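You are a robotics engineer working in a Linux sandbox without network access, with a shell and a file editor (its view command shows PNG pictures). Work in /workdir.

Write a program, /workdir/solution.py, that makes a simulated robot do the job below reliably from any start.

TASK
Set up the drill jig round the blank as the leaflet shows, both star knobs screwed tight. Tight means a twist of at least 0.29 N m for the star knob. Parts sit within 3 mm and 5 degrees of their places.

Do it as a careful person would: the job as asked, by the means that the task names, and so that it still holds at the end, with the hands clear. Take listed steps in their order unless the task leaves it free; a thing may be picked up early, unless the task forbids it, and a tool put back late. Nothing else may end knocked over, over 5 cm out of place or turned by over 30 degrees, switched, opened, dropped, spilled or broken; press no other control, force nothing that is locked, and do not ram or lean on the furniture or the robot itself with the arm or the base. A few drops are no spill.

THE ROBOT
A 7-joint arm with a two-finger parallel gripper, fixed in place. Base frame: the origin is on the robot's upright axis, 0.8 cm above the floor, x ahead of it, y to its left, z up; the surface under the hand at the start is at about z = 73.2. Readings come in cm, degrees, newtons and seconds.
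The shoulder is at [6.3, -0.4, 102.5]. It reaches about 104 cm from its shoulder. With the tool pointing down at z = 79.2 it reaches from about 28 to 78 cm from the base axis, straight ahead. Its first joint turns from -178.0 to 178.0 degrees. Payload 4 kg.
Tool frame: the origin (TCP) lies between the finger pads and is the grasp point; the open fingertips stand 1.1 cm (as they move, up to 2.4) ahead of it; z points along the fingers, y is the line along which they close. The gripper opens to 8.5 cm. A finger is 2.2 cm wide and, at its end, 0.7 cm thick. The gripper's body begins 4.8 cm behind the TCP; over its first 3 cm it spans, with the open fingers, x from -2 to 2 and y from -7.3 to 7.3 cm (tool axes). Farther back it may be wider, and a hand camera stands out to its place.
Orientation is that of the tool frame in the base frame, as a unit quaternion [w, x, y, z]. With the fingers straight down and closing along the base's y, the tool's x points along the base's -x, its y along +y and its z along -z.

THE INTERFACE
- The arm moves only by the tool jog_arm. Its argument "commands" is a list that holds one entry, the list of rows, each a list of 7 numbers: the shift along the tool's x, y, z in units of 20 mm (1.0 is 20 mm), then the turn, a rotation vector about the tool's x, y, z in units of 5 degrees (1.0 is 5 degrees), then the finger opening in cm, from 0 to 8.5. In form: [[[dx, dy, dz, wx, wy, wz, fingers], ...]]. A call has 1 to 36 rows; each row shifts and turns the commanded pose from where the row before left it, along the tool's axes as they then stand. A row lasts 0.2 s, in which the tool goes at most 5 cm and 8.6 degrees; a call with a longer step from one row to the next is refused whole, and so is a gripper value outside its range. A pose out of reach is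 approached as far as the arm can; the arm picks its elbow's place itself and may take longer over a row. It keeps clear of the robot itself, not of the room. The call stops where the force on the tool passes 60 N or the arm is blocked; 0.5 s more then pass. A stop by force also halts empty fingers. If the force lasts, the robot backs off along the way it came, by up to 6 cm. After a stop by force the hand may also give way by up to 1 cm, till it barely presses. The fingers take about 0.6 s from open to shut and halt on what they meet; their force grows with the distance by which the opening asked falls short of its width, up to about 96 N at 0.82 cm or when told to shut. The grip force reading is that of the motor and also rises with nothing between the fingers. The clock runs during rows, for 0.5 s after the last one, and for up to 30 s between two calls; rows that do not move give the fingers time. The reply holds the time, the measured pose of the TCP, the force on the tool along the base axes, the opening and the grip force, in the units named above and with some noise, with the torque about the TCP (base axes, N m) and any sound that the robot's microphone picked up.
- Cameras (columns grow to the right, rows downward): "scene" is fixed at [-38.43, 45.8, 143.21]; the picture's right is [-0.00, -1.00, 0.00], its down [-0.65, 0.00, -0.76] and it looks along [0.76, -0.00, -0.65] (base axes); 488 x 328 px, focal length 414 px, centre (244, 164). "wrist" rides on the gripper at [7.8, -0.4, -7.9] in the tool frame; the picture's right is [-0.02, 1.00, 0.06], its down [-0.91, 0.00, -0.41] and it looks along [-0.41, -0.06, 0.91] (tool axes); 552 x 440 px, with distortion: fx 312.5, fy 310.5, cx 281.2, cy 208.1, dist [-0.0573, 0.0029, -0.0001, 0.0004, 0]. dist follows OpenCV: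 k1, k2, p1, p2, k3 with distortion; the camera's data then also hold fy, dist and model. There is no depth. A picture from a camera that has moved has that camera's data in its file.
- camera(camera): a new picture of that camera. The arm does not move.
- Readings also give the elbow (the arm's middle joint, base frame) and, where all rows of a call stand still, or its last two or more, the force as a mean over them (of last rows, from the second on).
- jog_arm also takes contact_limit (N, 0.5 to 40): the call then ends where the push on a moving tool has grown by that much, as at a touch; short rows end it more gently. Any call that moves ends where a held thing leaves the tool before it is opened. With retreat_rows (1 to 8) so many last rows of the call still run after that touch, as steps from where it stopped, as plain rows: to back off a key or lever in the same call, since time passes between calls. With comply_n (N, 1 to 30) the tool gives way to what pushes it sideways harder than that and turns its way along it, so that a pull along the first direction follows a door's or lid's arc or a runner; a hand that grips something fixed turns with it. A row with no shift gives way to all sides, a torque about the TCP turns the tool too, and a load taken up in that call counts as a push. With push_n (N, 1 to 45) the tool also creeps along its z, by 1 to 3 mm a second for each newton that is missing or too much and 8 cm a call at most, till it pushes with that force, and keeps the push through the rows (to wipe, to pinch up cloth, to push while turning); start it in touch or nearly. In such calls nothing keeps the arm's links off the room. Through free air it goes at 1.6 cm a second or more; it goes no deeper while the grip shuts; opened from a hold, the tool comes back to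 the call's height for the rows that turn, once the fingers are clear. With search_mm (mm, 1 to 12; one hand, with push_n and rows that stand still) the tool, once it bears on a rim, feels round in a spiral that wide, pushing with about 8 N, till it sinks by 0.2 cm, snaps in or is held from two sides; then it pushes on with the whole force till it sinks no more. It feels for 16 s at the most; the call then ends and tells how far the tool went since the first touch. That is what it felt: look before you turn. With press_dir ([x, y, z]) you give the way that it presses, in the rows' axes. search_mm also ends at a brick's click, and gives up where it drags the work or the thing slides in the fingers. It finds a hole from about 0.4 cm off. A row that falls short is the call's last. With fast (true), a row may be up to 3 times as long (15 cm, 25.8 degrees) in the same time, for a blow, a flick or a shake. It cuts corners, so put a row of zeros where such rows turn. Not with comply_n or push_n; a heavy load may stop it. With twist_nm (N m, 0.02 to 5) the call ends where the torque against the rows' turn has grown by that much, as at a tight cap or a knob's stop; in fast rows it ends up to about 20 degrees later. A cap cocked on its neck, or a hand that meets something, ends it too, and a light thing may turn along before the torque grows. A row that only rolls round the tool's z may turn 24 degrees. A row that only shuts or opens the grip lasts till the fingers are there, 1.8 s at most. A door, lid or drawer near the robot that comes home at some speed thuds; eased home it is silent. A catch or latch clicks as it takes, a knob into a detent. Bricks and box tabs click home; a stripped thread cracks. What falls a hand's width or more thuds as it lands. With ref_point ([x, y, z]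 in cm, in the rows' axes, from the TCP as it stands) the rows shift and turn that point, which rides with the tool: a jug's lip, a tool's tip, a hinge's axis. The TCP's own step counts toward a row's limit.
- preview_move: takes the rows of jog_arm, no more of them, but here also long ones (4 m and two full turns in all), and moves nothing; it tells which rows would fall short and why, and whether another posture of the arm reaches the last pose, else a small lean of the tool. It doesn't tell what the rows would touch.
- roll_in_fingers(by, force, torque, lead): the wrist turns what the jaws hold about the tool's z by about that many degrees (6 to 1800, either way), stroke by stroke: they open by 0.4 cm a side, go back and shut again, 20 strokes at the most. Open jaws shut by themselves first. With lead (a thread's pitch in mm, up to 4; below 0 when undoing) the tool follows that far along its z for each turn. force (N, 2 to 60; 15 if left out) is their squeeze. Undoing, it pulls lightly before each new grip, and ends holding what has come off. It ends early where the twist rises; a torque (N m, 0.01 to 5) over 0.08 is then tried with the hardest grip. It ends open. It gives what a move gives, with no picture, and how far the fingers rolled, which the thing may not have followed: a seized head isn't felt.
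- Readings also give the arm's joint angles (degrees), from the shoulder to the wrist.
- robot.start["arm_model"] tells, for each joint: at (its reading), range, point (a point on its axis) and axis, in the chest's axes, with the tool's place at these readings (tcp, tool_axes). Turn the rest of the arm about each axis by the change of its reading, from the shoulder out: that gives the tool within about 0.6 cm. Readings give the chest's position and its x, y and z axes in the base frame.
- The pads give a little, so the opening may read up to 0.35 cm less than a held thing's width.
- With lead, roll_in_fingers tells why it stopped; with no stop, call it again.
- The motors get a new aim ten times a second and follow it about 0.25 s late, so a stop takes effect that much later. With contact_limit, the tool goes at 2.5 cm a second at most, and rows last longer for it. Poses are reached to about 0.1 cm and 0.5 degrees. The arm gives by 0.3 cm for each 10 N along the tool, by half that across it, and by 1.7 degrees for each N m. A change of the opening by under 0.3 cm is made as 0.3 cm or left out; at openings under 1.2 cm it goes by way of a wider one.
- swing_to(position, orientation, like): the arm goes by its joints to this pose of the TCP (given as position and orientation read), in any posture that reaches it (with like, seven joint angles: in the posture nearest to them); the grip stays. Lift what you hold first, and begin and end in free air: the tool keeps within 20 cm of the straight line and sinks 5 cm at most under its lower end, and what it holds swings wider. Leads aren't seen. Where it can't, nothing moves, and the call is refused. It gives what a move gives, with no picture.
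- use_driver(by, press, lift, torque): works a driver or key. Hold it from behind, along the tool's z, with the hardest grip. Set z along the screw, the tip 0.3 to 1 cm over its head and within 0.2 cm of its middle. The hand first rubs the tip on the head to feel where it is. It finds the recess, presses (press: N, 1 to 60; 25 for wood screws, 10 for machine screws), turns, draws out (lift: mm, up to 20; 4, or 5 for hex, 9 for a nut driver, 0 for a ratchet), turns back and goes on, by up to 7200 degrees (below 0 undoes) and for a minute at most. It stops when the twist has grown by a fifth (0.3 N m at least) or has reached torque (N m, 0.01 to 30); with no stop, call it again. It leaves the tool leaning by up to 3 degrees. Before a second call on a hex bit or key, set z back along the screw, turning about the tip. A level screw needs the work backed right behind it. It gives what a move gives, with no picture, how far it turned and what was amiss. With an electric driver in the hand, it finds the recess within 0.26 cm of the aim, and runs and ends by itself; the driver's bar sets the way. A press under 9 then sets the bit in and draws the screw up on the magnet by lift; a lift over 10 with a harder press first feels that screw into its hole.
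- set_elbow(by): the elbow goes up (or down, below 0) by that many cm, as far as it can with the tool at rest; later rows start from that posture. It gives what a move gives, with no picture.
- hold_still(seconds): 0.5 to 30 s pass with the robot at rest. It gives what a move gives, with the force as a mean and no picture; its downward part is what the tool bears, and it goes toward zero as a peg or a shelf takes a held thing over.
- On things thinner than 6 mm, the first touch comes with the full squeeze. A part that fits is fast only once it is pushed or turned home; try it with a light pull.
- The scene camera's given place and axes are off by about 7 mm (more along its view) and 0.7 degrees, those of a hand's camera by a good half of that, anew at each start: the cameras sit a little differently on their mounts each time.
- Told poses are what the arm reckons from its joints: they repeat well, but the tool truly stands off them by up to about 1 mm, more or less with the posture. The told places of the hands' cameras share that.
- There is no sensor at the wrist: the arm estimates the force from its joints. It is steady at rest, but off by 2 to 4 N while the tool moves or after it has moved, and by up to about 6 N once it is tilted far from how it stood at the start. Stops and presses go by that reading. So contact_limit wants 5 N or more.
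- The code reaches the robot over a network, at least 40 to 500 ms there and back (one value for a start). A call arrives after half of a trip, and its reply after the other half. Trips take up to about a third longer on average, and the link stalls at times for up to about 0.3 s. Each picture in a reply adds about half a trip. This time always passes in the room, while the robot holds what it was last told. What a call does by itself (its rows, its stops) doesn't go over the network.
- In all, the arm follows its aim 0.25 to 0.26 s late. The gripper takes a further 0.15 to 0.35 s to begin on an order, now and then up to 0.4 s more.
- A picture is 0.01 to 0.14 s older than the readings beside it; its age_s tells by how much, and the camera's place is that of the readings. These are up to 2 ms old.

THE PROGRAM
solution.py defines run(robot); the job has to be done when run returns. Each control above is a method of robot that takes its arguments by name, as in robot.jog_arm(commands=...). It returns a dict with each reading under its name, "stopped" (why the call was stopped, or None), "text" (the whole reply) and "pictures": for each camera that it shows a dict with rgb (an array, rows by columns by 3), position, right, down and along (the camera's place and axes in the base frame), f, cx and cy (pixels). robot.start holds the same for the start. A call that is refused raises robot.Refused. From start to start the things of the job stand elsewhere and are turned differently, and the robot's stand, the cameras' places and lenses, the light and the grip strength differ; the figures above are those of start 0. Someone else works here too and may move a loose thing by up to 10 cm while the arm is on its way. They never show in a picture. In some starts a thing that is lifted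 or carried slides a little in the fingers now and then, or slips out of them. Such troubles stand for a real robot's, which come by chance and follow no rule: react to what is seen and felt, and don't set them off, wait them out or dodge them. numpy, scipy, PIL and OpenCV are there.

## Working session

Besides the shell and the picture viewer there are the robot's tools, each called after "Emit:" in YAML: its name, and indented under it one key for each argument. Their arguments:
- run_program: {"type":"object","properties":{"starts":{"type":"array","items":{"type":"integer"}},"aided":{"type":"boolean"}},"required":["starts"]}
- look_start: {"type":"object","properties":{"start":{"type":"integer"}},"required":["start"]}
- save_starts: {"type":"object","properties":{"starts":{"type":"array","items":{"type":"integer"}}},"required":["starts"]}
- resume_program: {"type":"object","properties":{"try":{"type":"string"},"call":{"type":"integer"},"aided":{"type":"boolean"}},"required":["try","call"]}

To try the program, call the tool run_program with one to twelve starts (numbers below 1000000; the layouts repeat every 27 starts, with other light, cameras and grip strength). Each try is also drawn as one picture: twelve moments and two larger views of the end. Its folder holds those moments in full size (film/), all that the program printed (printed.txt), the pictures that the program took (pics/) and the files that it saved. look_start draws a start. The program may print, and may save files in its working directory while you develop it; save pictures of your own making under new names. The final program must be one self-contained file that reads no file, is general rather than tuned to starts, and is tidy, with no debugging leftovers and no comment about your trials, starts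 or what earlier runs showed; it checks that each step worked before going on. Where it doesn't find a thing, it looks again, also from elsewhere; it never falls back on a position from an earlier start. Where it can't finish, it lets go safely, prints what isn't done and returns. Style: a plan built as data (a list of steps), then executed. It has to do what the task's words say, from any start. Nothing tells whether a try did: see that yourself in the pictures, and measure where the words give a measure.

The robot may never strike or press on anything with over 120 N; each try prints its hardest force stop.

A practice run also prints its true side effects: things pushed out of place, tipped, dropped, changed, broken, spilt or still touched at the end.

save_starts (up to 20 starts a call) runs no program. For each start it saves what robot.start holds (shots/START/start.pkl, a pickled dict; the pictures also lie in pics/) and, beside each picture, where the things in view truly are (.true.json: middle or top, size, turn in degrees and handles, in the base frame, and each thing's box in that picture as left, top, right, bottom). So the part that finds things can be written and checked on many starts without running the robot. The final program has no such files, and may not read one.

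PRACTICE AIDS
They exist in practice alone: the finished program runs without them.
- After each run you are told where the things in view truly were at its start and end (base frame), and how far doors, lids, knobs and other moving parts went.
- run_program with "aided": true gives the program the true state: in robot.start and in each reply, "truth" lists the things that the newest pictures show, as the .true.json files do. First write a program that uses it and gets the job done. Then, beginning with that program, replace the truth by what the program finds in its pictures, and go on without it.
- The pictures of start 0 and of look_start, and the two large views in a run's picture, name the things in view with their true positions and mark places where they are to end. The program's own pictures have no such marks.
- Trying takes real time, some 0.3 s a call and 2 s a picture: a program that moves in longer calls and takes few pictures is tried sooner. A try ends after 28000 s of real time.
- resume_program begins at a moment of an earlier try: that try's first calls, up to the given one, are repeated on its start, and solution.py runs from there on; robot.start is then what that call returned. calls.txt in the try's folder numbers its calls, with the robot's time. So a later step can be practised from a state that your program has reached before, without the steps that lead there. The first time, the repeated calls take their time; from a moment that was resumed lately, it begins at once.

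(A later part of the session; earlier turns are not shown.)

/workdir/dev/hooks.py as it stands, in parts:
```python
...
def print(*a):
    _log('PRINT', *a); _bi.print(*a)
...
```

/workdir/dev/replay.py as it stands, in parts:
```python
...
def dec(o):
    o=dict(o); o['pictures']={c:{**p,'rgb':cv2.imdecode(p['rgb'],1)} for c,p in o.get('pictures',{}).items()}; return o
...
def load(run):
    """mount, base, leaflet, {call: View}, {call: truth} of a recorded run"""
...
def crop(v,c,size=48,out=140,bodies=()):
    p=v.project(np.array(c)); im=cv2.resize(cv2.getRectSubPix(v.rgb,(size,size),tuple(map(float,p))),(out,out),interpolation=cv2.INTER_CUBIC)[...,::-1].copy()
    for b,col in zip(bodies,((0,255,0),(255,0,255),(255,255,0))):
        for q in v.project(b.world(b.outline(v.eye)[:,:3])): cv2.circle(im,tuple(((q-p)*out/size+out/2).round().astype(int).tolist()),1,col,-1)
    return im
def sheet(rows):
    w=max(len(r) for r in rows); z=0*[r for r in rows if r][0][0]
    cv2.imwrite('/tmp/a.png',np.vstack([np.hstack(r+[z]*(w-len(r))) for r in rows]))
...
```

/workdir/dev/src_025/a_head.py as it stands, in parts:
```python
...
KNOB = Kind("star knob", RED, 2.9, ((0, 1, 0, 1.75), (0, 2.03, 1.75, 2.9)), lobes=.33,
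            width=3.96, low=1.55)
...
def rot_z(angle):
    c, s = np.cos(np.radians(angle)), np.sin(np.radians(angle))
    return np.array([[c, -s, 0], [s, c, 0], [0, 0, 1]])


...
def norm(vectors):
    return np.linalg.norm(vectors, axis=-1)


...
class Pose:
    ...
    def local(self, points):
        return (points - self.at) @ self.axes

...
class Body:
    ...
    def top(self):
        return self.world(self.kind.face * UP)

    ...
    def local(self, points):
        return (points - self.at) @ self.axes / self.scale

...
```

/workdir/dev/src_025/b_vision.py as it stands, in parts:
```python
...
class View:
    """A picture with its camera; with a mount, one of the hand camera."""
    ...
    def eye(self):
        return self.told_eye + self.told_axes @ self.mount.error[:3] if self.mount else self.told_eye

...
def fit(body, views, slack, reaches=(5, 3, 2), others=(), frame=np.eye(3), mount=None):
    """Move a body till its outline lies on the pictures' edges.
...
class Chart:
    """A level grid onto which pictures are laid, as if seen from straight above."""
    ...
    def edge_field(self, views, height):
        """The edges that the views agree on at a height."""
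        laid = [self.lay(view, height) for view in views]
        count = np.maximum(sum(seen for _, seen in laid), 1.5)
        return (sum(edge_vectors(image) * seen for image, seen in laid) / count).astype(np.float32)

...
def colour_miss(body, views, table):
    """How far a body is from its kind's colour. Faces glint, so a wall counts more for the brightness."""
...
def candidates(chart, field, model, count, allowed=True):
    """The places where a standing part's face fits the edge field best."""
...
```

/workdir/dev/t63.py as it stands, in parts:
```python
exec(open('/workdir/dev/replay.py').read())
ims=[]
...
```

```bash
cd /workdir && cat src/b_vision.py
```

```text
# ---------------------------------------------------------------- pictures

def tool_pose(reading):
    w, x, y, z = reading["orientation"]
    return Pose(np.array(reading["position"], float), Rotation.from_quat([x, y, z, w]).as_matrix())


def camera_pose(picture):
    axes = np.array([picture["right"], picture["down"], picture["along"]]).T
    return np.array(picture["position"], float), Rotation.from_matrix(axes).as_matrix()


def lookup(plane, pixels):
    columns, rows = (pixels[..., i].round().clip(0, plane.shape[1 - i] - 1).astype(int) for i in (0, 1))
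    return plane[rows, columns]


def edge_vectors(image):
    """A picture's edges as vectors of their doubled angle, up to 1 long."""
    dx, dy = (cv2.Sobel(image, cv2.CV_32F, i, 1 - i, scale=1 / 8) for i in (1, 0))
    xx, yy, xy = (np.einsum("ijk,ijk->ij", a, b) for a, b in ((dx, dx), (dy, dy), (dx, dy)))
    return np.stack([xx - yy, 2 * xy]) / (xx + yy + 50)


def correlate(field, offsets, tangents):
    """For each cell of a field of edge vectors: how well an outline round it fits."""
    half = int(np.abs(offsets).max()) + 1
    columns, rows = (offsets + half).round().astype(int).T
    doubled, score = 2 * np.radians(heading(tangents.T) + 90), 0
    for plane, values in zip(field, (np.cos(doubled), np.sin(doubled))):
        kernel = np.zeros((2 * half + 1,) * 2, np.float32)
        np.add.at(kernel, (rows, columns), values / len(offsets))
        score = score + cv2.filter2D(plane, -1, kernel, borderType=cv2.BORDER_CONSTANT)
    return score


class Mount:
    """The hand camera's told place on the tool, and its error (shift, turn) in the camera's axes."""

    def __init__(self, reading, picture):
        tool, (eye, axes) = tool_pose(reading), camera_pose(picture)
        self.at, self.axes = tool.local(eye), tool.axes.T @ axes
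        self.set_error(np.zeros(6))

    def set_error(self, error):
        self.error, self.twist = error, turn(error[3:])


class View:
    """A picture with its camera; with a mount, one of the hand camera."""

    def __init__(self, picture, mount=None, opening=WIDE):
        self.image = cv2.GaussianBlur(np.asarray(picture["rgb"], np.float32), (0, 0), .8)
        self.focal = np.array([picture["f"], picture.get("fy", picture["f"])])
        self.centre = np.array([picture["cx"], picture["cy"]])
        self.lens = picture.get("dist", np.zeros(5))
        self.told_eye, self.told_axes = camera_pose(picture)
        self.mount, self.opening = mount, opening
        self.clear = np.zeros(self.image.shape[:2], np.uint8)
        self.clear[3:-3, 3:-3] = 1
        if mount:
            axes = self.told_axes @ mount.axes.T
            self.tool = Pose(self.told_eye - axes @ mount.at, axes)
            self.mask_fingers()

    def mask(self, points):
        """Ignore the part of the picture that a convex thing covers."""
        cv2.fillConvexPoly(self.clear, cv2.convexHull(self.project(points).round().astype(np.int32)), 0)

    def without(self, bodies):
        view = copy(self)
        view.clear = self.clear.copy()
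        for body in bodies:
            view.mask(body.skin())
        view.clear = cv2.erode(view.clear, np.ones((9, 9)))
        return view

    def mask_fingers(self):
        pad, tip = self.opening / 2, tip_reach(self.opening)
        slack = .1 if self.mount.error.any() else .6
        for side in (-1, 1):
            for half, thick, near, far in ((1.1, 1.2, 0, -4), (2, 3.2, -3.8, -8)):
                box = np.array([[x * (half + slack), side * y, tip + z] for x in (-1, 1)
                                for y in (pad - slack, pad + thick + slack) for z in (near + slack, far)])
                self.mask(self.tool.world(box))

    @cached_property
    def edges(self):
        return edge_vectors(self.image) * self.clear

    @property
    def eye(self):
        return self.told_eye + self.told_axes @ self.mount.error[:3] if self.mount else self.told_eye

    def project(self, points):
        axes = self.told_axes @ self.mount.twist if self.mount else self.told_axes
        p = (points - self.eye) @ axes
        depth = np.maximum(p[..., 2], .5)
        x, y = p[..., 0] / depth, p[..., 1] / depth
        k1, k2, p1, p2, k3 = self.lens
        r2 = np.minimum(x * x + y * y, 2.5)
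        gain = 1 + r2 * (k1 + r2 * (k2 + r2 * k3)) + 2 * (p1 * y + p2 * x)
        return np.stack([x * gain + p2 * r2, y * gain + p1 * r2], -1) * self.focal + self.centre

    def sees(self, pixels):
        """Whether pixels lie in the picture and are not masked."""
        return lookup(self.clear, pixels) > 0

    def colours(self, pixels):
        return cv2.remap(self.image, pixels.astype(np.float32), None, cv2.INTER_CUBIC,
                         borderMode=cv2.BORDER_REPLICATE)

    def sample(self, points):
        """The colours of those points that are in sight."""
        pixels = self.project(points)
        return self.colours(pixels[None])[0][self.sees(pixels)]

    def seek_edges(self, points, tangents, reach):
        """For each edge point: its pixel, normal, distance to the picture's edge and that edge's weight."""
        pixels = self.project(points)
        along = self.project(points + .01 * tangents) - pixels
        normals = along[:, ::-1] * [1, -1] / (norm(along)[:, None] + 1e-12)
        steps = np.arange(-reach - 1.5, reach + 1.51, .5)
        profile = self.colours(pixels[:, None] + normals[:, None] * steps[:, None])
        slope = norm(profile[:, 2:] - profile[:, :-2])
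        before, here, after, steps = slope[:, :-2], slope[:, 1:-1], slope[:, 2:], steps[2:-2]
        peak = (here >= before) & (here > after)
        best = (peak * np.sqrt(here) * np.exp(-.5 * (steps / reach) ** 2)).argmax(1)
        before, here, after, peak = (a[np.arange(len(best)), best] for a in (before, here, after, peak))
        offset = steps[best] + .25 * peak * (before - after) / np.minimum(before - 2 * here + after, -1e-6)
        return pixels, normals, offset, peak * np.clip((here - 2) / 8, 0, 1)

    def finger_edges(self):
        """The pale side faces of the open fingers, as marks that are fixed to the tool."""
        edges, pad = [], self.opening / 2
        for side in (-1, 1):
            edges += [segment((1.1, side * (pad + y), -2), (1.1, side * (pad + y), .6)) for y in (.16, .68)]
            edges += [segment((1.1, side * (pad + .2), .75), (1.1, side * (pad + .64), .75), .1),
                      segment((1.1, side * (pad - .12), .75), (-1.1, side * (pad - .12), .75))]
        edges = np.vstack(edges)
        return self.tool.world(edges[:, :3]), edges[:, 3:] @ self.tool.axes.T


def fit(body, views, slack, reaches=(5, 3, 2), others=(), frame=np.eye(3), mount=None):
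    """Move a body till its outline lies on the pictures' edges.

    slack tells how far it may shift (3), turn (3) and scale (1). Other bodies may hide it.
    With a mount, the camera's error is fitted too.
    """
    slack = np.concatenate([slack, np.zeros(7 - len(slack)), np.full(6, .7 if mount else 0.)])
    free, change = np.flatnonzero(slack), np.zeros(13)
    error, match = mount.error if mount else None, 0.

    def apply(trial):
        if mount:
            mount.set_error(error + trial[7:])
        return body.moved(trial, frame)

    def pixels_of(trial):
        moved = apply(trial)
        return np.vstack([v.project(moved.world(p) if rides else p) for v, p, rides in marks])

    for reach in reaches:
        now, marks, found = apply(change), [], []
        for view in views:
            edges = now.outline(view.eye)
            points = now.world(edges[:, :3])
            seen = view.sees(view.project(points))
            for other in others:
                seen &= ~other.hides(points, view.eye, .12)
            if seen.sum() >= 12:
                marks.append((view, edges[seen, :3], True))
                found.append(view.seek_edges(points[seen], edges[seen, 3:] @ now.axes.T, reach))
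            if mount:
                points, tangents = view.finger_edges()
                marks.append((view, points, False))
                found.append(view.seek_edges(points, tangents, reach))
        if not found:
            return replace(body, match=0.)
        pixels, normals, offsets, strengths = (np.concatenate(part) for part in zip(*found))
        slopes = np.stack([((pixels_of(change + 1e-4 * np.eye(13)[i]) - pixels) * normals).sum(1) / 1e-4
                           for i in free], 1)
        step = np.zeros(len(free))
        for i in range(1, 9):
            weights = .3 * strengths / (1 + ((offsets - slopes @ step) / max(.5, reach / i)) ** 2)
            step = np.linalg.solve(slopes.T @ (slopes * weights[:, None]) + np.diag(slack[free] ** -2.),
                                   slopes.T @ (weights * offsets) - change[free] / slack[free] ** 2)
        change[free] += step
        match = np.mean(strengths * np.clip(1.35 - .65 * np.abs(offsets - slopes @ step), 0, 1))
    return replace(apply(change), match=match)


class Chart:
    """A level grid onto which pictures are laid, as if seen from straight above."""

    def __init__(self, centre, axes, depth, breadth, cell):
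        xs, ys = np.meshgrid(np.arange(-depth, depth, cell), np.arange(-breadth, breadth, cell))
        self.points = np.dstack([xs, ys]) @ axes[:, :2].T + [*centre[:2], 0]
        self.axes, self.cell = axes, cell

    def place(self, column, row, height):
        return self.points[0, 0] + self.axes @ [column * self.cell, row * self.cell, height]

    def lay(self, view, height):
        pixels = view.project(self.points + height * UP)
        return view.colours(pixels), view.sees(pixels)

    def edge_field(self, views, height):
        """The edges that the views agree on at a height."""
        laid = [self.lay(view, height) for view in views]
        count = np.maximum(sum(seen for _, seen in laid), 1.5)
        return (sum(edge_vectors(image) * seen for image, seen in laid) / count).astype(np.float32)

    def match_face(self, field, body, yaws):
        """For each cell: how well a body's face fits the edge field there, and at which yaw."""
        edges = body.face_edges() * body.scale / self.cell
        best, best_yaw = np.full(field.shape[1:], -1.), np.zeros(field.shape[1:])
        for yaw in yaws:
            score = correlate(field, edges[:, :3] @ rot_z(yaw)[:2].T, edges[:, 3:] @ rot_z(yaw)[:2].T)
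            best_yaw[score > best] = yaw + heading(self.axes[:, 0])
            best = np.maximum(best, score)
        return best, best_yaw


# ---------------------------------------------------------------- finding things

def spot_base(view, chart, height):
    """The broadest blue patch of a picture as a base with its face at a height, or None."""
    image, seen = chart.lay(view, height)
    blueness = -tint(image)[..., :2].sum(-1) * seen
    deepest = ndimage.uniform_filter(blueness, int(5 / chart.cell)).max()
    patch = blueness > max(.1, .35 * deepest)
    depth = ndimage.distance_transform_edt(ndimage.binary_closing(patch, iterations=int(.9 / chart.cell)))
    if depth.max() * chart.cell < 2.5:
        return None
    labels, _ = ndimage.label(depth * chart.cell > 1)
    cells = np.argwhere(labels == labels.flat[depth.argmax()])[:, ::-1]
    (column, row), sides, angle = cv2.minAreaRect(cells.astype(np.float32))
    scale = (max(sides) * chart.cell + 2) / BASE.block[0]
    axes = chart.axes @ rot_z(angle + (90 if sides[1] > sides[0] else 0))
    return Body(BASE, chart.place(column, row, height - scale * BASE.face), axes, scale)


def outline_base(view, near):
    """The bare base in one picture of the hand camera, taken to be as high as a guess, or None."""
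    rough = spot_base(view, Chart(near, np.eye(3), 25, 25, .15), near[2])
    if rough is None:
        return None
    slack = [1, 1, 0, .5, .5, 4, .08]
    tries = [fit(rough.moved(np.array([x, 0, 0, 0, 0, 0, -abs(x) / 11]), rough.axes), [view], slack, (12, 7, 4, 2))
             for x in (0, -.8, .8)]
    best = max(tries, key=lambda body: body.match)
    return best if best.match > .7 else None


def calibrate(mount, sights):
    """Find the camera's error and the base from (view, base as that view alone shows it) pairs."""
    marks = np.array([[x, y, BASE.face] for x in (-9, 0, 9) for y in (-4, 4)])
    first = replace(sights[0][1], axes=rot_z(sights[0][1].yaw))
    targets = [view.project(base.world(marks * ([1, 1, 1] if base.axes[:, 0] @ first.axes[:, 0] > 0 else [-1, -1, 1])))
               for view, base in sights]

    def apply(x):
        mount.set_error(x[5:])
        return first.moved(np.array([*x[:3], 0, 0, *x[3:5]]), np.eye(3))

    def misses(x):
        points = apply(x).world(marks)
        return np.concatenate([(view.project(points) - target).ravel()
                               for (view, _), target in zip(sights, targets)] + [x[5:]])

    base = apply(least_squares(misses, np.zeros(11), loss="soft_l1", x_scale="jac").x)
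    return fit(base, [view for view, _ in sights], [1, 1, 1, 0, 0, 2, .05], (5, 4, 3, 2), mount=mount)


def find_leaflet(views, base, outward):
    """Find the leaflet behind the base by the steps from table to white at its lower edge and its sides."""
    def rise(grid):
        """The mean step in whiteness at each inner column of a grid of points."""
        white = np.ma.stack([np.ma.array(np.log(view.colours(pixels).min(-1).clip(0) + 20), mask=~view.sees(pixels))
                             for view in views for pixels in [view.project(grid)]])
        steps = (white[..., 2:] - white[..., :-2]).clip(-.6, .6).mean(0).filled(0).mean(0)
        return np.pad(ndimage.uniform_filter1d(steps, 3), 1)

    def lower_edge(yaw):
        chart, height = Chart(base.at + 16 * rot_z(yaw)[:, 0], rot_z(yaw), 13, 17, .2), base.at[2] + .8
        steps = rise(chart.points[::3] + height * UP)
        return steps.max(), yaw, chart.place(steps.argmax(), len(chart.points) / 2, height)

    yaw = max(map(lower_edge, outward + np.arange(-45, 46, 2.5)))[1]
    strength, yaw, foot = max(map(lower_edge, yaw + np.arange(-2, 2.1, .5)))
    if strength < .12:
        return None
    sides = np.arange(-36, 36, .2)
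    steps = rise(Leaflet(foot, rot_z(yaw), 0).grid(np.arange(.5, 10, .5), sides))
    pairs = (steps[:, None] - steps) * (np.abs(sides - sides[:, None] - 43) < 6)
    right, left = sides[list(np.unravel_index(pairs.argmax(), pairs.shape))]
    return Leaflet(foot + rot_z(yaw)[:, 1] * (right + left) / 2, rot_z(yaw), (left - right) / 2)


def tint(colours):
    """Logarithms of red to green, of green to blue and of the brightness."""
    colours = colours.clip(0) + 8
    logs = np.log(colours)
    return np.stack([logs[..., 0] - logs[..., 1], logs[..., 1] - logs[..., 2], np.log(colours.mean(-1))], -1)


class Table:
    """The table's colour, taken round the base, and the rectangle that this colour fills."""

    def __init__(self, views, chart, base):
        def stretch(axis):
            """The most votes that a stretch along an axis gathers, and its two ends."""
            order = np.argsort(points @ axis)
            sums = np.cumsum(votes[order])
            return np.ptp(sums), *points[order[[sums.argmin(), sums.argmax()]]] @ axis

        spots = np.vstack([base.world(ring(np.zeros(3), r)[:, :3] * [2, 1, 1]) for r in (7.5, 8.5)])
        self.tint = np.median(tint(np.vstack([view.sample(spots) for view in views])), 0)[:2]
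        votes = sum(seen * (self.shows(tint(image)) - .5) for image, seen in (chart.lay(view, base.at[2]) for view in views))
        points, votes = chart.points[::3, ::3].reshape(-1, 3), votes[::3, ::3].ravel().clip(-.15, .5)
        fits = {yaw: np.array([stretch(axis) for axis in rot_z(yaw).T[:2]])
                for yaw in heading(chart.axes[:, 0]) + np.arange(-15, 15, .5)}
        yaw = max(fits, key=lambda yaw: fits[yaw][:, 0].sum())
        _, low, high = fits[yaw].T
        self.axes, self.half = rot_z(yaw), (high - low) / 2
        self.at = self.axes @ [*low + self.half, base.at[2]]

    def shows(self, tints):
        """Which tints are the table's, whose colour looks deeper in the shade."""
        depth = (tints[..., :2] @ self.tint / norm(self.tint) ** 2).clip(.9, 1.8)
        return norm(tints[..., :2] - depth[..., None] * self.tint) < .13

    def margin(self, points):
        """How far inside its edge points lie."""
        return (self.half - np.abs((points - self.at) @ self.axes[:, :2])).min(-1)

    def border(self):
        corners = self.at + np.array([[-1, -1], [1, -1], [1, 1], [-1, 1]]) * self.half @ self.axes[:, :2].T
        return np.vstack([np.linspace(corners[i - 1], corners[i], 30) for i in range(4)])


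def colour_miss(body, views, table):
    """How far a body is from its kind's colour. Faces glint, so a wall counts more for the brightness."""
    kind, tints = body.kind, []
    for view in views:
        if kind.block:
            face = wall = np.array([[x, y, 1] for x in np.linspace(-.4, .4, 9) for y in (-.35, .35)]) * kind.block
        else:
            face = ring(kind.face * UP, .36 * kind.width)[:, :3]
            wall = [rot_z(heading(body.local(view.eye)) + angle) @ [.45 * kind.width, 0, max(kind.face - .6, .2)]
                    for angle in range(-40, 41, 10)]
            if abs((view.eye - body.top) @ body.axes[:, 2]) < .6 * norm(view.eye - body.top):
                face = wall
        ground = tint(view.sample(np.vstack([ring(body.at, r + kind.width / 2)[:, :3] for r in (3, 7)])))
        ground = ground[table.shows(ground)]
        face, wall = (tint(view.sample(body.world(spots))) for spots in (face, wall))
        if len(face) > 6 and len(wall) and len(ground) > 12:
            face, wall, ground = (np.median(samples, 0) for samples in (face, wall, ground))
            tints.append([*face[:2], (face[2] + 2 * wall[2]) / 3 - ground[2]])
    if not tints:
        return 1.
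    seen = np.median(tints, 0)
    return norm([2, 2, 1] * (seen - seen.clip(*np.transpose(kind.tints))))


def candidates(chart, field, model, count, allowed=True):
    """The places where a standing part's face fits the edge field best."""
    yaws = np.arange(0, 180, 1.5) if model.kind.block else np.arange(0, 60, 10) if model.kind.lobes else [0]
    score, yaw = chart.match_face(field, model, yaws)
    peaks = np.argwhere((score == ndimage.maximum_filter(score, int(2 / chart.cell))) & (score > .3) & allowed)
    peaks = sorted(peaks, key=lambda cell: -score[tuple(cell)])[:count]
    return [replace(model, at=chart.place(column, row, model.at[2]), axes=rot_z(yaw[row, column]))
            for row, column in peaks]


def confirm(body, views, table, rise=0.):
    """Fit a candidate in the nearest views and rate it by its outline and its colour."""
    rim = body.world(body.face_edges()[:, :3])
    views = sorted((view for view in views if view.sees(view.project(rim)).mean() > .4),
                   key=lambda view: norm(view.eye - body.at))[:3]
    spin = 3 if body.kind.block or body.kind.lobes else 0
    body = fit(body, views, [.5, .5, rise, 0, 0, spin], (4, 3, 2))
    matches = [fit(body, [view], [.15, .15], (2, 2)).match for view in views]
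    return replace(body, match=np.mean(matches or 0) - .6 * colour_miss(body, views, table))


def find_parts(views, chart, base, table, wanted):
    """The standing parts of the wanted kinds; where kinds compete for a place, the best fit wins."""
    fields, found = {}, []
    for large in (True, False):
        taken = [body.distance(chart.points + body.middle[2] * UP) for body in [base, *found]]
        allowed, rated = np.min(taken, 0) > .6, []
        for kind in (kind for kind in dict.fromkeys(wanted) if bool(kind.block) == large):
            for lift in {0, kind.rest}:
                model = replace(base, kind=kind, at=base.at + lift * UP, axes=np.eye(3))
                level = kind.face + lift
                if level not in fields:
                    fields[level] = chart.edge_field(views, model.top[2])
                rated += [confirm(body, views, table, .3 if kind.rest else 0)
                          for body in candidates(chart, fields[level], model, 3 if large else 12, allowed)]
        for body in sorted(rated, key=lambda body: -body.match):
            spare = sum(other.kind is body.kind for other in found) < wanted.count(body.kind)
            if spare and body.match > .5 and all(norm((other.at - body.at)[:2]) > 1.5 for other in found):
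                found.append(body)
    return found


def strange_pixels(view, bodies, table):
    """The pixels over the table that show neither the table nor a known thing."""
    def cover(points):
        hull = cv2.convexHull(view.project(points).round().astype(np.int32))
        return cv2.fillConvexPoly(0 * view.clear, hull, 1) & view.clear > 0

    def like_most(region, shade):
        usual = np.median(colours[region], 0) if region.any() else np.ones(3)
        return region & (colours @ usual > .992 * lengths * norm(usual)) & (lengths > shade * norm(usual))

    colours, strange = view.image + 8, cover(table.border())
    lengths = norm(colours)
    strange &= ~like_most(strange, 0)
    for body in bodies:
        if body.kind.block:
            strange &= ~like_most(cover(body.skin()), .5 if body.kind is BLANK else 0)
        for x, r, foot, top in body.kind.drums:
            strange &= ~cover(body.world(np.vstack([ring((x, 0, z), r + .4)[:, :3] for z in (foot, top + .3)])))
    return strange


def spot_colour(model, views, chart, bodies, table):
    """The places, best first, where a kind's colour shows on an unknown thing."""
    spots = np.array([chart.points[::3, ::3] + (model.at[2] + height) * UP for height in np.arange(.5, 8.1, .75)])
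    total = count = 0
    for view in views:
        tints = tint(view.image)
        tints[..., 2] -= np.median(tints[..., 2][view.clear > 0])
        misses = np.abs(tints - tints.clip(*np.transpose(model.kind.tints)))
        alike = (strange_pixels(view, bodies, table) & (norm(misses[..., :2]) < .06)) * np.exp(-2 * misses[..., 2])
        share = cv2.GaussianBlur(np.float32(alike), (0, 0), .4 * model.size * view.focal[0] / (view.eye - model.at)[2])
        pixels = view.project(spots)
        total, count = total + view.sees(pixels) * lookup(share, pixels), count + view.sees(pixels)
    score = total / np.maximum(count, 2) * (1 - .03 * (spots[..., 2] - model.at[2]))
    peaks = (score == ndimage.maximum_filter(score, (23, 9, 9))) & (score > .03)
    return list(spots[peaks][np.argsort(-score[peaks])])


def attitudes(kind):
    """Attitudes that sample the ways in which a part may have come to rest."""
    if kind.block:
        return Rotation.from_euler("ZYX", list(product(range(0, 180, 6), range(-28, 29, 14), (-25, 0, 25))), True).as_matrix()
    return [rot_z(yaw) @ turn([0, tip, 0]) @ rot_z(spin)
            for tip in range(0, 181 if len(kind.drums) > 1 else 91, 18)
            for yaw in np.linspace(0, 360, int(1 + 20 * np.sin(np.radians(tip))), endpoint=False)
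            for spin in ((0, 30) if kind.lobes else (0,))]


def match_attitudes(model, ways, spots, views):
    """For each way that a part may lie, the spot where its outline fits the views best; the best first."""
    fields, found, centre = [], [], spots.mean(0)
    for view in views:
        origin, zoom = view.project(centre), (2.5 if model.kind.block else 7) * norm(view.eye - centre) / view.focal[0]
        cells = (zoom * (view.project(spots) - origin)).round().astype(int)
        half = np.abs(cells).max() + 40
        warp = np.column_stack([zoom * np.eye(2), half - zoom * origin])
        field = [cv2.warpAffine(cv2.GaussianBlur(plane, (0, 0), .5 / zoom), warp, (2 * half + 1,) * 2) for plane in view.edges]
        fields.append((view, origin, zoom, field, (cells[:, 1] + half, cells[:, 0] + half)))
    count = np.maximum(sum(view.sees(view.project(spots)) for view in views), 2)
    for axes in ways:
        body, score = model.posed(centre, axes), 0
        for view, origin, zoom, field, cells in fields:
            edges = body.outline(view.eye)
            pixels, ahead = (view.project(body.world(edges[:, :3] + step * edges[:, 3:])) for step in (0, .01))
            score = score + correlate(field, zoom * (pixels - origin), ahead - pixels)[cells]
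        score = score / count * (spots[:, 2] + body.skin()[:, 2].min() - centre[2] > model.at[2] - .4)
        found.append(replace(body.posed(spots[score.argmax()], axes), match=score.max()))
    return sorted(found, key=lambda body: -body.match)


def stem_excess(pin, views):
    """By how much more steel shows at a lying pin's stem than at its tip, which is thinner."""
    excess = 0
    for view in views:
        sight = pin.local(view.eye)
        across = np.outer(np.linspace(-.9, .9, 37), rot_z(heading(sight))[:, 1])
        for sign in (-1, 1):
            strips = np.array([across + (1.7 - sign * along) * UP for along in np.linspace(1.05, 1.5, 6)])
            white = view.colours(view.project(pin.world(strips))).min(-1)
            excess += sign * (white - np.percentile(white, 35)).clip(0).mean() * max(0, .5 - abs(sight[2]) / norm(sight))
    return excess


def find_fallen(model, centre, views, table, others, tries):
    """The best fit of a part in any attitude round a place; the model stands in the base's place."""
    def free(places):
        solids = [other for other in others if not other.kind.block and other.kind is not WASHER]
        gaps = np.min([np.full(len(places), .3)] + [other.distance(places) for other in solids], 0)
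        return places[gaps == gaps.max()]

    spots = centre + (np.indices((21, 21, 21)).reshape(3, -1).T / 10 - 1) * (np.array([1.2, 1.2, 2.2]) + model.size / 3)
    views = sorted(views, key=lambda view: (not view.sees(view.project(centre)), norm(view.eye - centre)))[:3]
    others = [other for other in others if other.distance(centre) < model.size + 6]
    kind, best = model.kind, replace(model, match=0.)
    slack, reaches = [.5, .5, .5, 12, 12, 12 * bool(kind.block or kind.lobes)], (10, 6, 3, 2) if kind.block else (5, 3, 2)
    found = [fit(body, views, slack, reaches, others, body.axes)
             for body in match_attitudes(model, attitudes(kind), free(spots), views)[:tries]]
    if kind is PIN:     # its bright flanks show too little to tell its slope, so lying flat is favoured
        spots = spots[::21] * [1, 1, 0] + (model.at[2] + model.width / 2) * UP
        spots[replace(model, kind=BASE).distance(spots) < 0, 2] += BASE.face * model.scale
        ways = [rot_z(yaw) @ turn([0, 90, 0]) for yaw in range(0, 360, 10)]
        found += [fit(body, views, [.5, .5, .03, 0, 0, 12], reaches, others)
                  for body in match_attitudes(model, ways, free(spots), views)[:tries]]
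    for body in found:
        unhidden = [view for view in views if all(other.hides(body.skin(), view.eye, 0).mean() < .4 for other in others)]
        body.match -= .6 * colour_miss(body, unhidden or views, table)
        if kind is PIN:
            body.match += np.clip(stem_excess(body, views) / 100, -.06, .06) + .08 * (body.tip == 90)
        if body.match > best.match and body.skin()[:, 2].min() > model.at[2] - .5 and not any(o.cuts(body) for o in others):
            best = body
    return best


def find_clutter(views, chart, bodies, table):
    """Points on the edges of unknown things, at every height at which the views agree on them."""
    views, points = [view.without(bodies) for view in views], []
    apart = np.min([body.distance(chart.points + body.top[2] * UP) for body in bodies
                    if body.at[2] < table.at[2] + .7], 0) > 1.1
    for height in np.arange(.4, 3.7, .4):
        cells = np.hypot(*chart.edge_field(views, table.at[2] + height)) > .55
        labels, _ = ndimage.label(cells & apart & (table.margin(chart.points) > 1.2 + height / 2), np.ones((3, 3)))
        cells = (labels > 0) & (np.bincount(labels.ravel())[labels] > 20)
        points.append(chart.points[cells][::4] + (table.at[2] + height) * UP)
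    return np.vstack(points)
```

```bash
cd /workdir && cat > dev/t61.py <<'E'
exec(open('/workdir/dev/replay.py').read())
m,base,lf,table,ks,Z,T,R=load('026/227')
rows=[]
for n in (382,410):
    v=View(dec(R[n][2])['pictures']['wrist'],m,6.5); v.rgb=Z[n].rgb
    part=replace(base,kind=KNOB,at=np.array([74.96,50.79,base.at[2]]),axes=rot_z(20))
    chart = Chart(part.at, np.eye(3), part.size + 3, part.size + 3, .08)
    near = norm((chart.points - part.at)[..., :2]) < 1.5
    found = [fit(body, [v], [.5, .5, 0, 0, 0, 3], (4, 3, 2, 2)) for body in [part] + candidates(chart, chart.edge_field([v, v], part.top[2]), part, 2, near)]
    for b in found: print(n,b.at,b.yaw,b.match, colour_miss(b,[v],table))
    rows.append([crop(v,part.middle,140,560),crop(v,part.middle,140,560,[found[0]])])
sheet(rows)
E
python3 dev/t61.py
```

```text
382 [74.93 50.78 73.01] 19.473234835850253 0.3836539608269326 0.0
382 [74.94 50.61 73.01] 20.563196828751437 0.42112657355345673 0.0
410 [74.88 50.77 73.01] 21.51183714682822 0.3681010930980017 0.0
410 [74.94 50.6  73.01] 20.686555463013082 0.412678234845067 0.0
```

View /tmp/a.png

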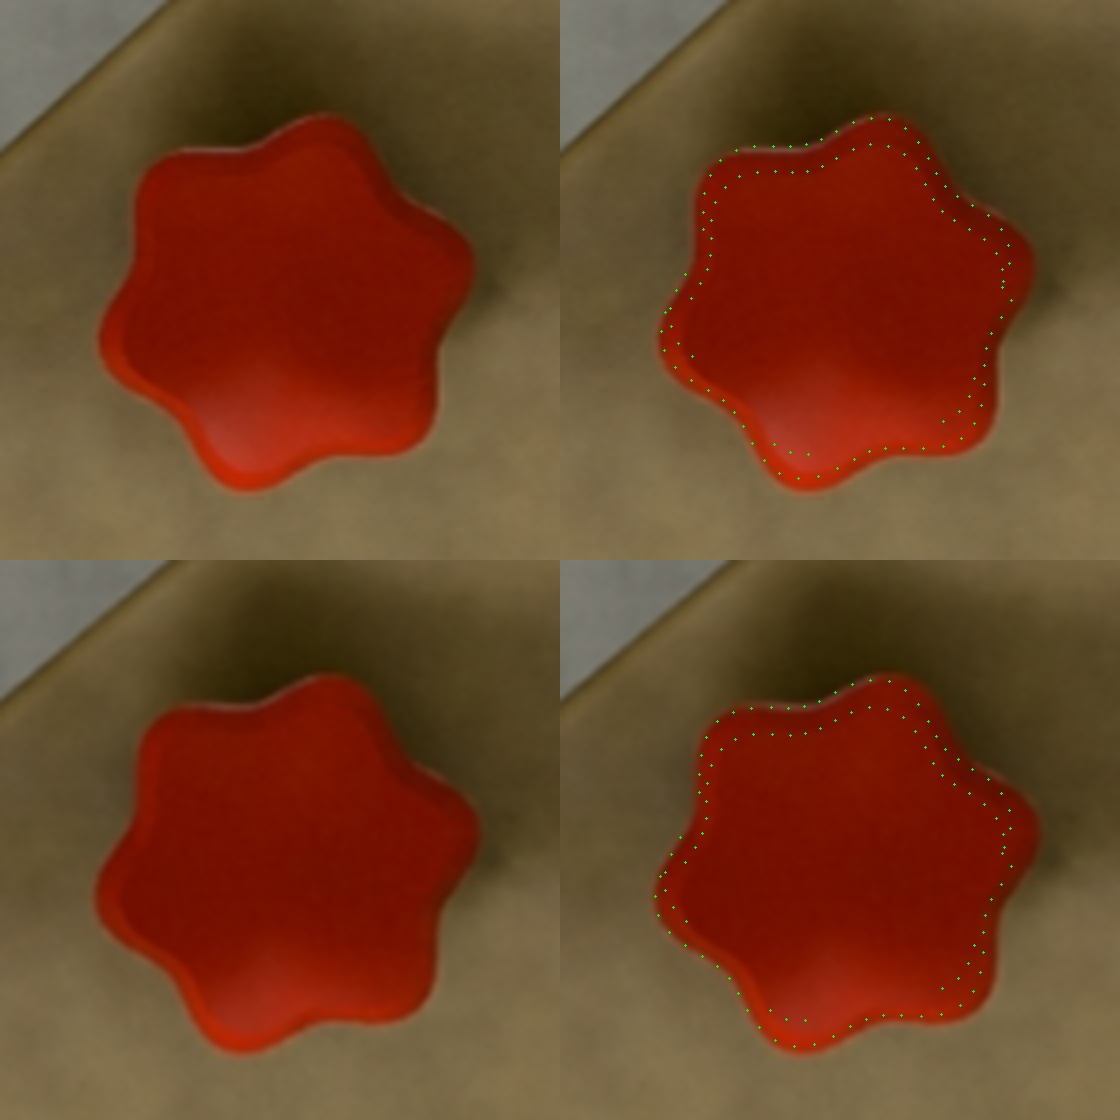

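```bash
cd /workdir && cat src/a_head.py
```

```text
"""Set up the drill jig round the blank as the leaflet shows, both star knobs screwed tight.

The hand camera is calibrated on the jig base, the table is surveyed, and each step of PLAN is
then fetched, aligned by sight, put in by feel and checked. Units: cm, degrees, N.
"""
from contextlib import suppress
from copy import copy
from dataclasses import dataclass, replace
from functools import cache, cached_property
from itertools import combinations, product

import cv2
import numpy as np
from scipy import ndimage
from scipy.optimize import least_squares
from scipy.spatial.transform import Rotation


@dataclass(frozen=True, eq=False)
class Kind:
    """A part's shape at scale 1; z counts up from its foot."""
    name: str
    tints: tuple        # the ranges of its face's colour, see tint()
    face: float         # height of its broad top face
    drums: tuple = ()   # upright cylinders: x, radius, foot, top
    block: tuple = ()   # length, width, height
    holes: tuple = ()   # in the face: x, y, radius
    lobes: float = 0    # depth of the six notches round the last drum
    width: float = 0    # between the pads
    low: float = 0      # how far down the fingertips reach
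    rest: float = 0     # the height of the stand that it may be kept on

    @property
    def head(self):
        """Its widest drum."""
        return max(self.drums, key=lambda drum: drum[1])


BLUE = ((-2, -.2), (-2, -.1), (-2, 2))
RED = ((.6, 3), (-.4, 3), (-2, 2))
ORANGE = ((.35, .8), (.3, 3), (-.2, 2))
GOLD = ((0, .45), (.4, 4), (-.6, 2))
STEEL = ((-.15, .15), (-.15, .15), (-.4, 2))
DARK = ((-.15, .15), (-.2, .15), (-3, .1))
BLACK = ((-.15, .15), (-.2, .15), (-3, -.65))

BASE = Kind("jig base", BLUE, 1.8, ((-9, .5, 1.8, 7.3), (9, .5, 1.8, 7.3)), (22.4, 9, 1.8),
            ((-5.6, 0, .565), (5.6, 0, .565), (0, -1.7, .565), (0, 1.7, .565)))
BUTTON = Kind("rest button", BLACK, 2.3, ((0, .46, 0, 1.1), (0, .885, 1.1, 2.3)),
              width=1.78, low=1.4)
PIN = Kind("locating pin", STEEL, 2.3, ((0, .48, 0, 1.1), (0, .885, 1.1, 2.3), (0, .38, 2.3, 3.25)),
           width=1.78, low=1.4)
BLANK = Kind("blank", STEEL, 1.2, block=(13.6, 5.4, 1.2), holes=((-5.6, 0, .425), (5.6, 0, .425)),
             width=5.4, low=.25)
SPACER = Kind("spacer", STEEL, 3, ((0, 1.1, 0, 3),), holes=((0, 0, .55),), width=2.2, low=1.4)
PLATE = Kind("bush plate", ORANGE, 1, block=(21.2, 4, 1),
             holes=((-9, 0, .545), (-4.2, 0, .785), (-1.4, 0, .935),
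                    (1.4, 0, .935), (4.2, 0, .785), (9, 0, .545)), width=4, low=.2, rest=1.15)
GOLD_BUSH = Kind("gold bush", GOLD, 2.3, ((0, .73, 0, 1.2), (0, 1.05, 1.2, 2.3)),
                 holes=((0, 0, .28),), width=2.08, low=1.5)
BLACK_BUSH = Kind("black bush", BLACK, 2.3, ((0, .88, 0, 1.2), (0, 1.2, 1.2, 2.3)),
                  holes=((0, 0, .45),), width=2.38, low=1.5)
WASHER = Kind("washer", DARK, .5, ((0, 1.4, 0, .5),), holes=((0, 0, .53),), width=2.8, low=-.2, rest=1.5)
KNOB = Kind("star knob", RED, 2.9, ((0, 1, 0, 1.75), (0, 2.03, 1.75, 2.9)), lobes=.33,
            width=3.96, low=1.55)


@dataclass(frozen=True, eq=False)
class Step:
    """One part put in its place, in the frame of the base at scale 1."""
    panel: int          # the leaflet's picture
    kind: Kind
    seat: tuple         # where the part's foot ends
    entry: float        # how far above the seat it first meets its hole, pin or stud
    press_fit: bool = False
    screw: bool = False

    @property
    def clear(self):
        """How far above the seat it is brought, which allows for its having slid down in the fingers."""
        return self.entry + max(1, self.kind.face - self.kind.low)


PLAN = [
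    Step(2, BUTTON, (0, 1.7, .7), 1.1),
    Step(2, BUTTON, (0, -1.7, .7), 1.1),
    Step(3, PIN, (-5.6, 0, .7), 1.1, press_fit=True),
    Step(3, PIN, (5.6, 0, .7), 1.1, press_fit=True),
    Step(4, BLANK, (0, 0, 3), 1),
    Step(5, SPACER, (-9, 0, 1.8), 5.5),
    Step(5, SPACER, (9, 0, 1.8), 5.5),
    Step(6, PLATE, (0, 0, 4.8), 2.5),
    Step(7, GOLD_BUSH, (-4.2, 0, 4.6), 1.2),
    Step(7, GOLD_BUSH, (4.2, 0, 4.6), 1.2),
    Step(7, BLACK_BUSH, (-1.4, 0, 4.6), 1.2),
    Step(7, BLACK_BUSH, (1.4, 0, 4.6), 1.2),
    Step(8, WASHER, (-9, 0, 5.8), 1.5),
    Step(8, WASHER, (9, 0, 5.8), 1.5),
    Step(9, KNOB, (-9, 0, 6.3), 1, screw=True),
    Step(9, KNOB, (9, 0, 6.3), 1, screw=True),
]

TABLE_GUESS = 74.0      # only aims the first pictures
WIDE = 8.5              # the gripper's full opening
BEVEL = .04             # by which a round face looks smaller than its drum
CHAMFER = .89, .89, 1.085   # scales the star's rim to the edge that shows on its near side
SNUG, TIGHT = .08, .29  # twists of a knob, N m
DOUBT = .3              # allowed for the error of a twist that is felt only once
STEADY = 48             # the hardest grip in which a twist reads steadily
PITCH = 1.5             # of the studs' thread, mm
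UP = np.array([0., 0., 1.])


class Trouble(Exception):
    """A step did not go as it should."""


# ---------------------------------------------------------------- geometry

def wrap(angle, period=360):
    return (angle + period / 2) % period - period / 2


def turn(vector):
    return Rotation.from_rotvec(vector, degrees=True).as_matrix()


def rot_z(angle):
    c, s = np.cos(np.radians(angle)), np.sin(np.radians(angle))
    return np.array([[c, -s, 0], [s, c, 0], [0, 0, 1]])


def arccos(cosine):
    return np.degrees(np.arccos(np.clip(cosine, -1, 1)))


def heading(vector):
    return np.degrees(np.arctan2(vector[1], vector[0]))


def norm(vectors):
    return np.linalg.norm(vectors, axis=-1)


def tip_reach(opening):
    """How far the fingertips stand ahead of the TCP."""
    return 1.1 + 5.5 * (np.sqrt(1 - ((opening / 2 - .5) / 5.715) ** 2) - .754)


def ring(centre, radius, lobes=0.):
    """Points of a level circle, each followed by its tangent."""
    a = np.linspace(0, 2 * np.pi, int(12 + 24 * radius), endpoint=False)
    out = np.stack([np.cos(a), np.sin(a), 0 * a], 1)
    r = radius - lobes * (1 - np.cos(6 * a[:, None])) / 2
    along = r * np.cross(UP, out) - 3 * lobes * np.sin(6 * a[:, None]) * out
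    return np.hstack([centre + r * out, along / norm(along)[:, None]])


def segment(a, b, gap=.3):
    """Points of a straight edge, each followed by its tangent."""
    a, b = np.array(a, float), np.array(b, float)
    count = max(2, int(norm(b - a) / gap))
    share = (np.arange(count)[:, None] + 1) / (count + 1)
    return np.hstack([a + (b - a) * share, np.tile((b - a) / norm(b - a), (count, 1))])


def slab(start, way, low, high):
    """Where lines enter and leave the space between two planes."""
    way = np.where(np.abs(way) < 1e-9, 1e-9, way)
    a, b = (low - start) / way, (high - start) / way
    return np.minimum(a, b), np.maximum(a, b)


@dataclass
class Pose:
    """A place and attitude of the tool."""
    at: np.ndarray
    axes: np.ndarray

    def world(self, points):
        return self.at + points @ self.axes.T

    def local(self, points):
        return (points - self.at) @ self.axes

    def raised(self, height):
        return Pose(self.at + height * UP, self.axes)

    def backed(self, distance):
        return Pose(self.at - distance * self.axes[:, 2], self.axes)

    def take(self, body):
        """A body of the room in the tool's frame."""
        return replace(body, at=self.local(body.at), axes=self.axes.T @ body.axes)

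    def carry(self, body):
        """A body of the tool's frame in the room."""
        return replace(body, at=self.world(body.at), axes=self.axes @ body.axes)


@dataclass(eq=False)
class Body:
    """A part at some place."""
    kind: Kind
    at: np.ndarray
    axes: np.ndarray
    scale: float
    match: float = 0.       # the share of its outline that the pictures confirm
    endwise: bool = False   # whether the fingers take it by its two ends
    play: float = 1.3       # between it and the open fingers
    marks: tuple = ()       # edges of the parts that ride on it

    @property
    def yaw(self):
        return heading(self.axes[:, 0])

    @property
    def tip(self):
        """Its angle from upright."""
        return round(arccos(self.axes[2, 2]), 1)

    @property
    def size(self):
        """How far it reaches from its middle."""
        return norm(self.skin() - self.middle).max()

    @property
    def top(self):
        return self.world(self.kind.face * UP)

    @property
    def middle(self):
        return self.world(self.kind.face / 2 * UP)

    @property
    def width(self):
        return (self.kind.drums[-1][-1] if self.endwise else self.kind.width) * self.scale

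    @property
    def opening(self):
        """The opening of the fingers that go round it."""
        return self.width + self.play

    def world(self, points):
        return self.at + self.scale * np.asarray(points, float) @ self.axes.T

    def local(self, points):
        return (points - self.at) @ self.axes / self.scale

    def posed(self, middle, axes):
        return replace(self, at=middle - self.scale * self.kind.face / 2 * axes[:, 2], axes=axes)

    def flipped(self):
        """The body turned end for end about its head."""
        _, _, foot, top = self.kind.head
        return replace(self, at=self.world((foot + top) * UP), axes=self.axes * [1, -1, -1])

    def moved(self, change, frame):
        """The body shifted, turned about the middle of its face and scaled, in a frame's axes."""
        axes, scale = turn(frame @ change[3:6]) @ self.axes, self.scale + change[6]
        at = self.top + frame @ change[:3] - scale * self.kind.face * axes[:, 2]
        return replace(self, at=at, axes=axes, scale=scale)

    def face_edges(self):
        kind = self.kind
        edges = [ring((x, y, kind.face), r) for x, y, r in kind.holes]
        edges += [ring((x, 0, top), r - BEVEL, kind.lobes) for x, r, _, top in kind.drums if top == kind.face]
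        if kind.block:
            corners = np.array([[-.5, -.5, 1], [.5, -.5, 1], [.5, .5, 1], [-.5, .5, 1]]) * kind.block
            edges += [segment(corners[i - 1], corners[i], .5) for i in range(4)]
        return np.vstack(edges)

    def skin(self):
        """Points on its edges and broad faces, in the room."""
        kind = self.kind
        points = [ring((x, 0, z), r)[::2, :3] for x, r, foot, top in kind.drums
                  for z in np.linspace(foot, top, 2 + int((top - foot) / 1.8))]
        if kind.block:
            length, width, height = kind.block
            points.append(list(product(np.linspace(-length / 2, length / 2, int(1.3 * length)),
                                       np.linspace(-width / 2, width / 2, int(1.3 * width)), (0, height))))
        return self.world(np.vstack(points))

    def outline(self, eye):
        """The edges that show from an eye point, in the body's own frame."""
        edges = [self.face_edges(), *self.marks]
        if self.kind.lobes:
            edges[0][edges[0][:, :2] @ self.local(eye)[:2] > 0, :3] *= CHAMFER
        if not self.kind.block:
            edges += [ring((0, 0, 0), r) for _, _, r in self.kind.holes]
        for x, r, foot, top in () if self.kind.block else self.kind.drums:
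            lobes = self.kind.lobes if top == self.kind.face else 0
            edges.append(ring((x, 0, top if top > self.kind.face else foot), r, lobes))
            sight = self.local(eye) - [x, 0, 0]
            if norm(sight[:2]) > 3 * r and not lobes:
                for side in (-1, 1):
                    out = r * rot_z(heading(sight) + side * np.degrees(np.arccos(r / norm(sight[:2]))))[:, 0]
                    edges.append(segment(out + [x, 0, foot], out + [x, 0, top], .2))
        edges = np.vstack(edges)
        rays = self.local(eye) - edges[:, :3]
        spread = np.diff(np.cumsum(norm(np.cross(rays, edges[:, 3:])) / norm(rays)).round(), prepend=0) > 0
        return edges[spread & ~self.hides(self.world(edges[:, :3]), eye, -.02)]

    def hides(self, points, eye, margin):
        """Which points the body, widened by a margin, hides from an eye point."""
        start = self.local(points)
        way = self.local(eye) - start
        hidden = np.zeros(len(start), bool)
        if self.kind.block:
            size, grown = np.array(self.kind.block), [margin, margin, -.02]
            near, far = slab(start, way, size * [-.5, -.5, 0] - grown, size * [.5, .5, 1] + grown)
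            hidden |= np.maximum(near.max(1), 0) < np.minimum(far.min(1), 1)
        for x, r, foot, top in self.kind.drums:
            r += margin - (self.kind.lobes if margin < 0 and top == self.kind.face else 0)
            flat, speed = start[:, :2] - [x, 0], (way[:, :2] ** 2).sum(1) + 1e-9
            closest = -(flat * way[:, :2]).sum(1) / speed
            half = np.sqrt(np.maximum(closest ** 2 - ((flat ** 2).sum(1) - r * r) / speed, 0))
            near, far = slab(start[:, 2], way[:, 2], foot + .02, top - .02)
            hidden |= np.maximum(near, closest - half).clip(0) < np.minimum(far, closest + half).clip(None, 1)
        return hidden

    def distance(self, points):
        """How far points lie outside the body."""
        p = self.local(points)
        gaps = [np.maximum(norm(p[..., :2] - [x, 0]) - r, np.maximum(p[..., 2] - top, foot - p[..., 2]))
                for x, r, foot, top in self.kind.drums]
        if self.kind.block:
            half = np.array(self.kind.block) / 2
            gaps.append((np.abs(p - half * UP) - half).max(-1))
        return self.scale * np.min(gaps, 0)

    def cuts(self, other):
        """Whether another body lies partly inside this one, other than in a hole."""
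        points = other.skin()
        inside = self.distance(points) < -.35
        for x, y, r in self.kind.holes:
            inside &= norm(self.local(points)[:, :2] - [x, y]) > r + .2
        return inside.sum() > 3 or norm(self.middle - other.middle) < .8


@dataclass
class Leaflet:
    """The leaflet's wedge: x points behind its lower edge, y along it from the middle."""
    at: np.ndarray
    axes: np.ndarray
    half: float

    def grid(self, ups, sides):
        """Points on its face, which leans back."""
        return self.at + np.array([[[.51 * up, side, .86 * up] for side in sides] for up in ups]) @ self.axes.T

    @cached_property
    def points(self):
        """Points all over its face and its two side walls."""
        face = self.grid(np.arange(0, 34, 1.3), np.linspace(-self.half, self.half, 34))
        walls = [edge - drop * UP for edge in face[:, [0, -1]] for drop in np.arange(.7, edge[0, 2] - self.at[2], .7)]
        return np.vstack([*face, *walls])
```

```bash
cd /workdir && cat > dev/t62.py <<'E'
import re,glob,collections,numpy as np
D=collections.defaultdict(list); N=[]
for f in sorted(glob.glob('runs/02[0-9]_start*/log.txt')):
    for l in open(f):
        m=re.match(r'\s+refind <([a-z ]+) \[.*?t([\d.]+) m[-\d.]+> view => (None|<.*? m([-\d.]+)>)',l)
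        if m:
            if m[3]=='None': N.append((f[5:-8],m[1],m[2]))
            elif float(m[2])==0: D[m[1]].append(float(m[4]))
for k,v in D.items(): print(k,len(v),np.sort(v)[:8],np.median(v))
print(collections.Counter(N))
E
python3 dev/t62.py
```

```text
washer 174 [0.7  0.71 0.71 0.72 0.72 0.72 0.73 0.73] 0.82
rest button 111 [0.64 0.68 0.7  0.71 0.73 0.74 0.74 0.76] 0.88
locating pin 105 [0.58 0.61 0.62 0.63 0.66 0.67 0.68 0.68] 0.75
blank 70 [0.9  0.92 0.92 0.92 0.93 0.93 0.93 0.93] 0.96
spacer 110 [0.61 0.65 0.66 0.66 0.67 0.68 0.68 0.69] 0.82
bush plate 130 [0.82 0.86 0.9  0.9  0.92 0.93 0.93 0.93] 0.97
gold bush 92 [0.69 0.71 0.72 0.72 0.73 0.73 0.74 0.74] 0.81
black bush 84 [0.59 0.59 0.62 0.62 0.62 0.64 0.64 0.65] 0.76
star knob 103 [0.45 0.55 0.56 0.57 0.58 0.61 0.63 0.63] 0.77
Counter({('026_start227', 'star knob', '0.0'): 8, ('021_start163', 'spacer', '0.0'): 1, ('022_start151', 'rest button', '0.0'): 1, ('022_start157', 'rest button', '0.0'): 1, ('024_start200', 'star knob', '0.0'): 1, ('025_start212', 'locating pin', '0.0'): 1, ('025_start219', 'rest button', '0.0'): 1, ('025_start220', 'spacer', '0.0'): 1, ('025_start221', 'rest button', '0.0'): 1, ('025_start222', 'locating pin', '0.0'): 1, ('026_start232', 'spacer', '0.0'): 1, ('026_start233', 'blank', '0.0'): 1, ('026_start234', 'rest button', '0.0'): 1})
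```

```bash
cd /workdir && python3 - <<'E'
exec(open('dev/ed.py').read())
s=open('src/a_head.py').read()
print('@ self.local(eye)[:2] > 0' in s)
E
cat dev/common.py | head -30; cat dev/build.sh
```

```text
True
import pickle,glob,time,sys,os,json
exec(''.join(open(f).read() for f in sorted(glob.glob('/workdir/src/*.py'))))
np.set_printoptions(precision=2,suppress=True,linewidth=200)
def load5(d):
    L=pickle.load(open(d+'/log.pkl','rb')); st=L[0][1]
    m=Mount(st,st['pictures']['wrist']); b=spot_base(View(st['pictures']['scene']),Chart([6,0],np.eye(3),100,100,.3),75.8)
    V=[View(o['pictures']['wrist'],m,r['opening']) for t,o,r in L[1:7]]
    S=[(v,outline_base(v,b.top)) for v in V]
    base=calibrate(m,[s for s in S if s[1]])
    V=[View(o['pictures']['wrist'],m,r['opening']) for t,o,r in L[1:7]]
    V2=[View(o['pictures']['wrist'],m,r['opening']) for t,o,r in L[7:15]]
    T={}
    for t,o,r in L:
        for th in o.get('truth',[]):
            T[(th['name'],round(th['centre'][0]),round(th['centre'][1]))]=th
    TT=[]
    for th in T.values():
        if not any(u['name']==th['name'] and np.hypot(*(np.array(u['centre'])-th['centre'])[:2])<1 for u in TT): TT.append(th)
    return L,m,base,V,V2,TT
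NAME={'rest button':BUTTON,'locating pin':PIN,'aluminium blank':BLANK,'spacer':SPACER,'bush plate':PLATE,'gold drill bush':GOLD_BUSH,'black drill bush':BLACK_BUSH,'thick washer':WASHER,'star knob':KNOB,'jig base':BASE}
#!/bin/bash
# dev/build.sh [final] [extra.py]
cd /workdir; cat src/*.py > solution.py
if [ "$1" != final ]; then cat dev/hooks.py $1 >> solution.py; fi
python3 -c "import ast;ast.parse(open('/workdir/solution.py').read())" && wc -l solution.py
```

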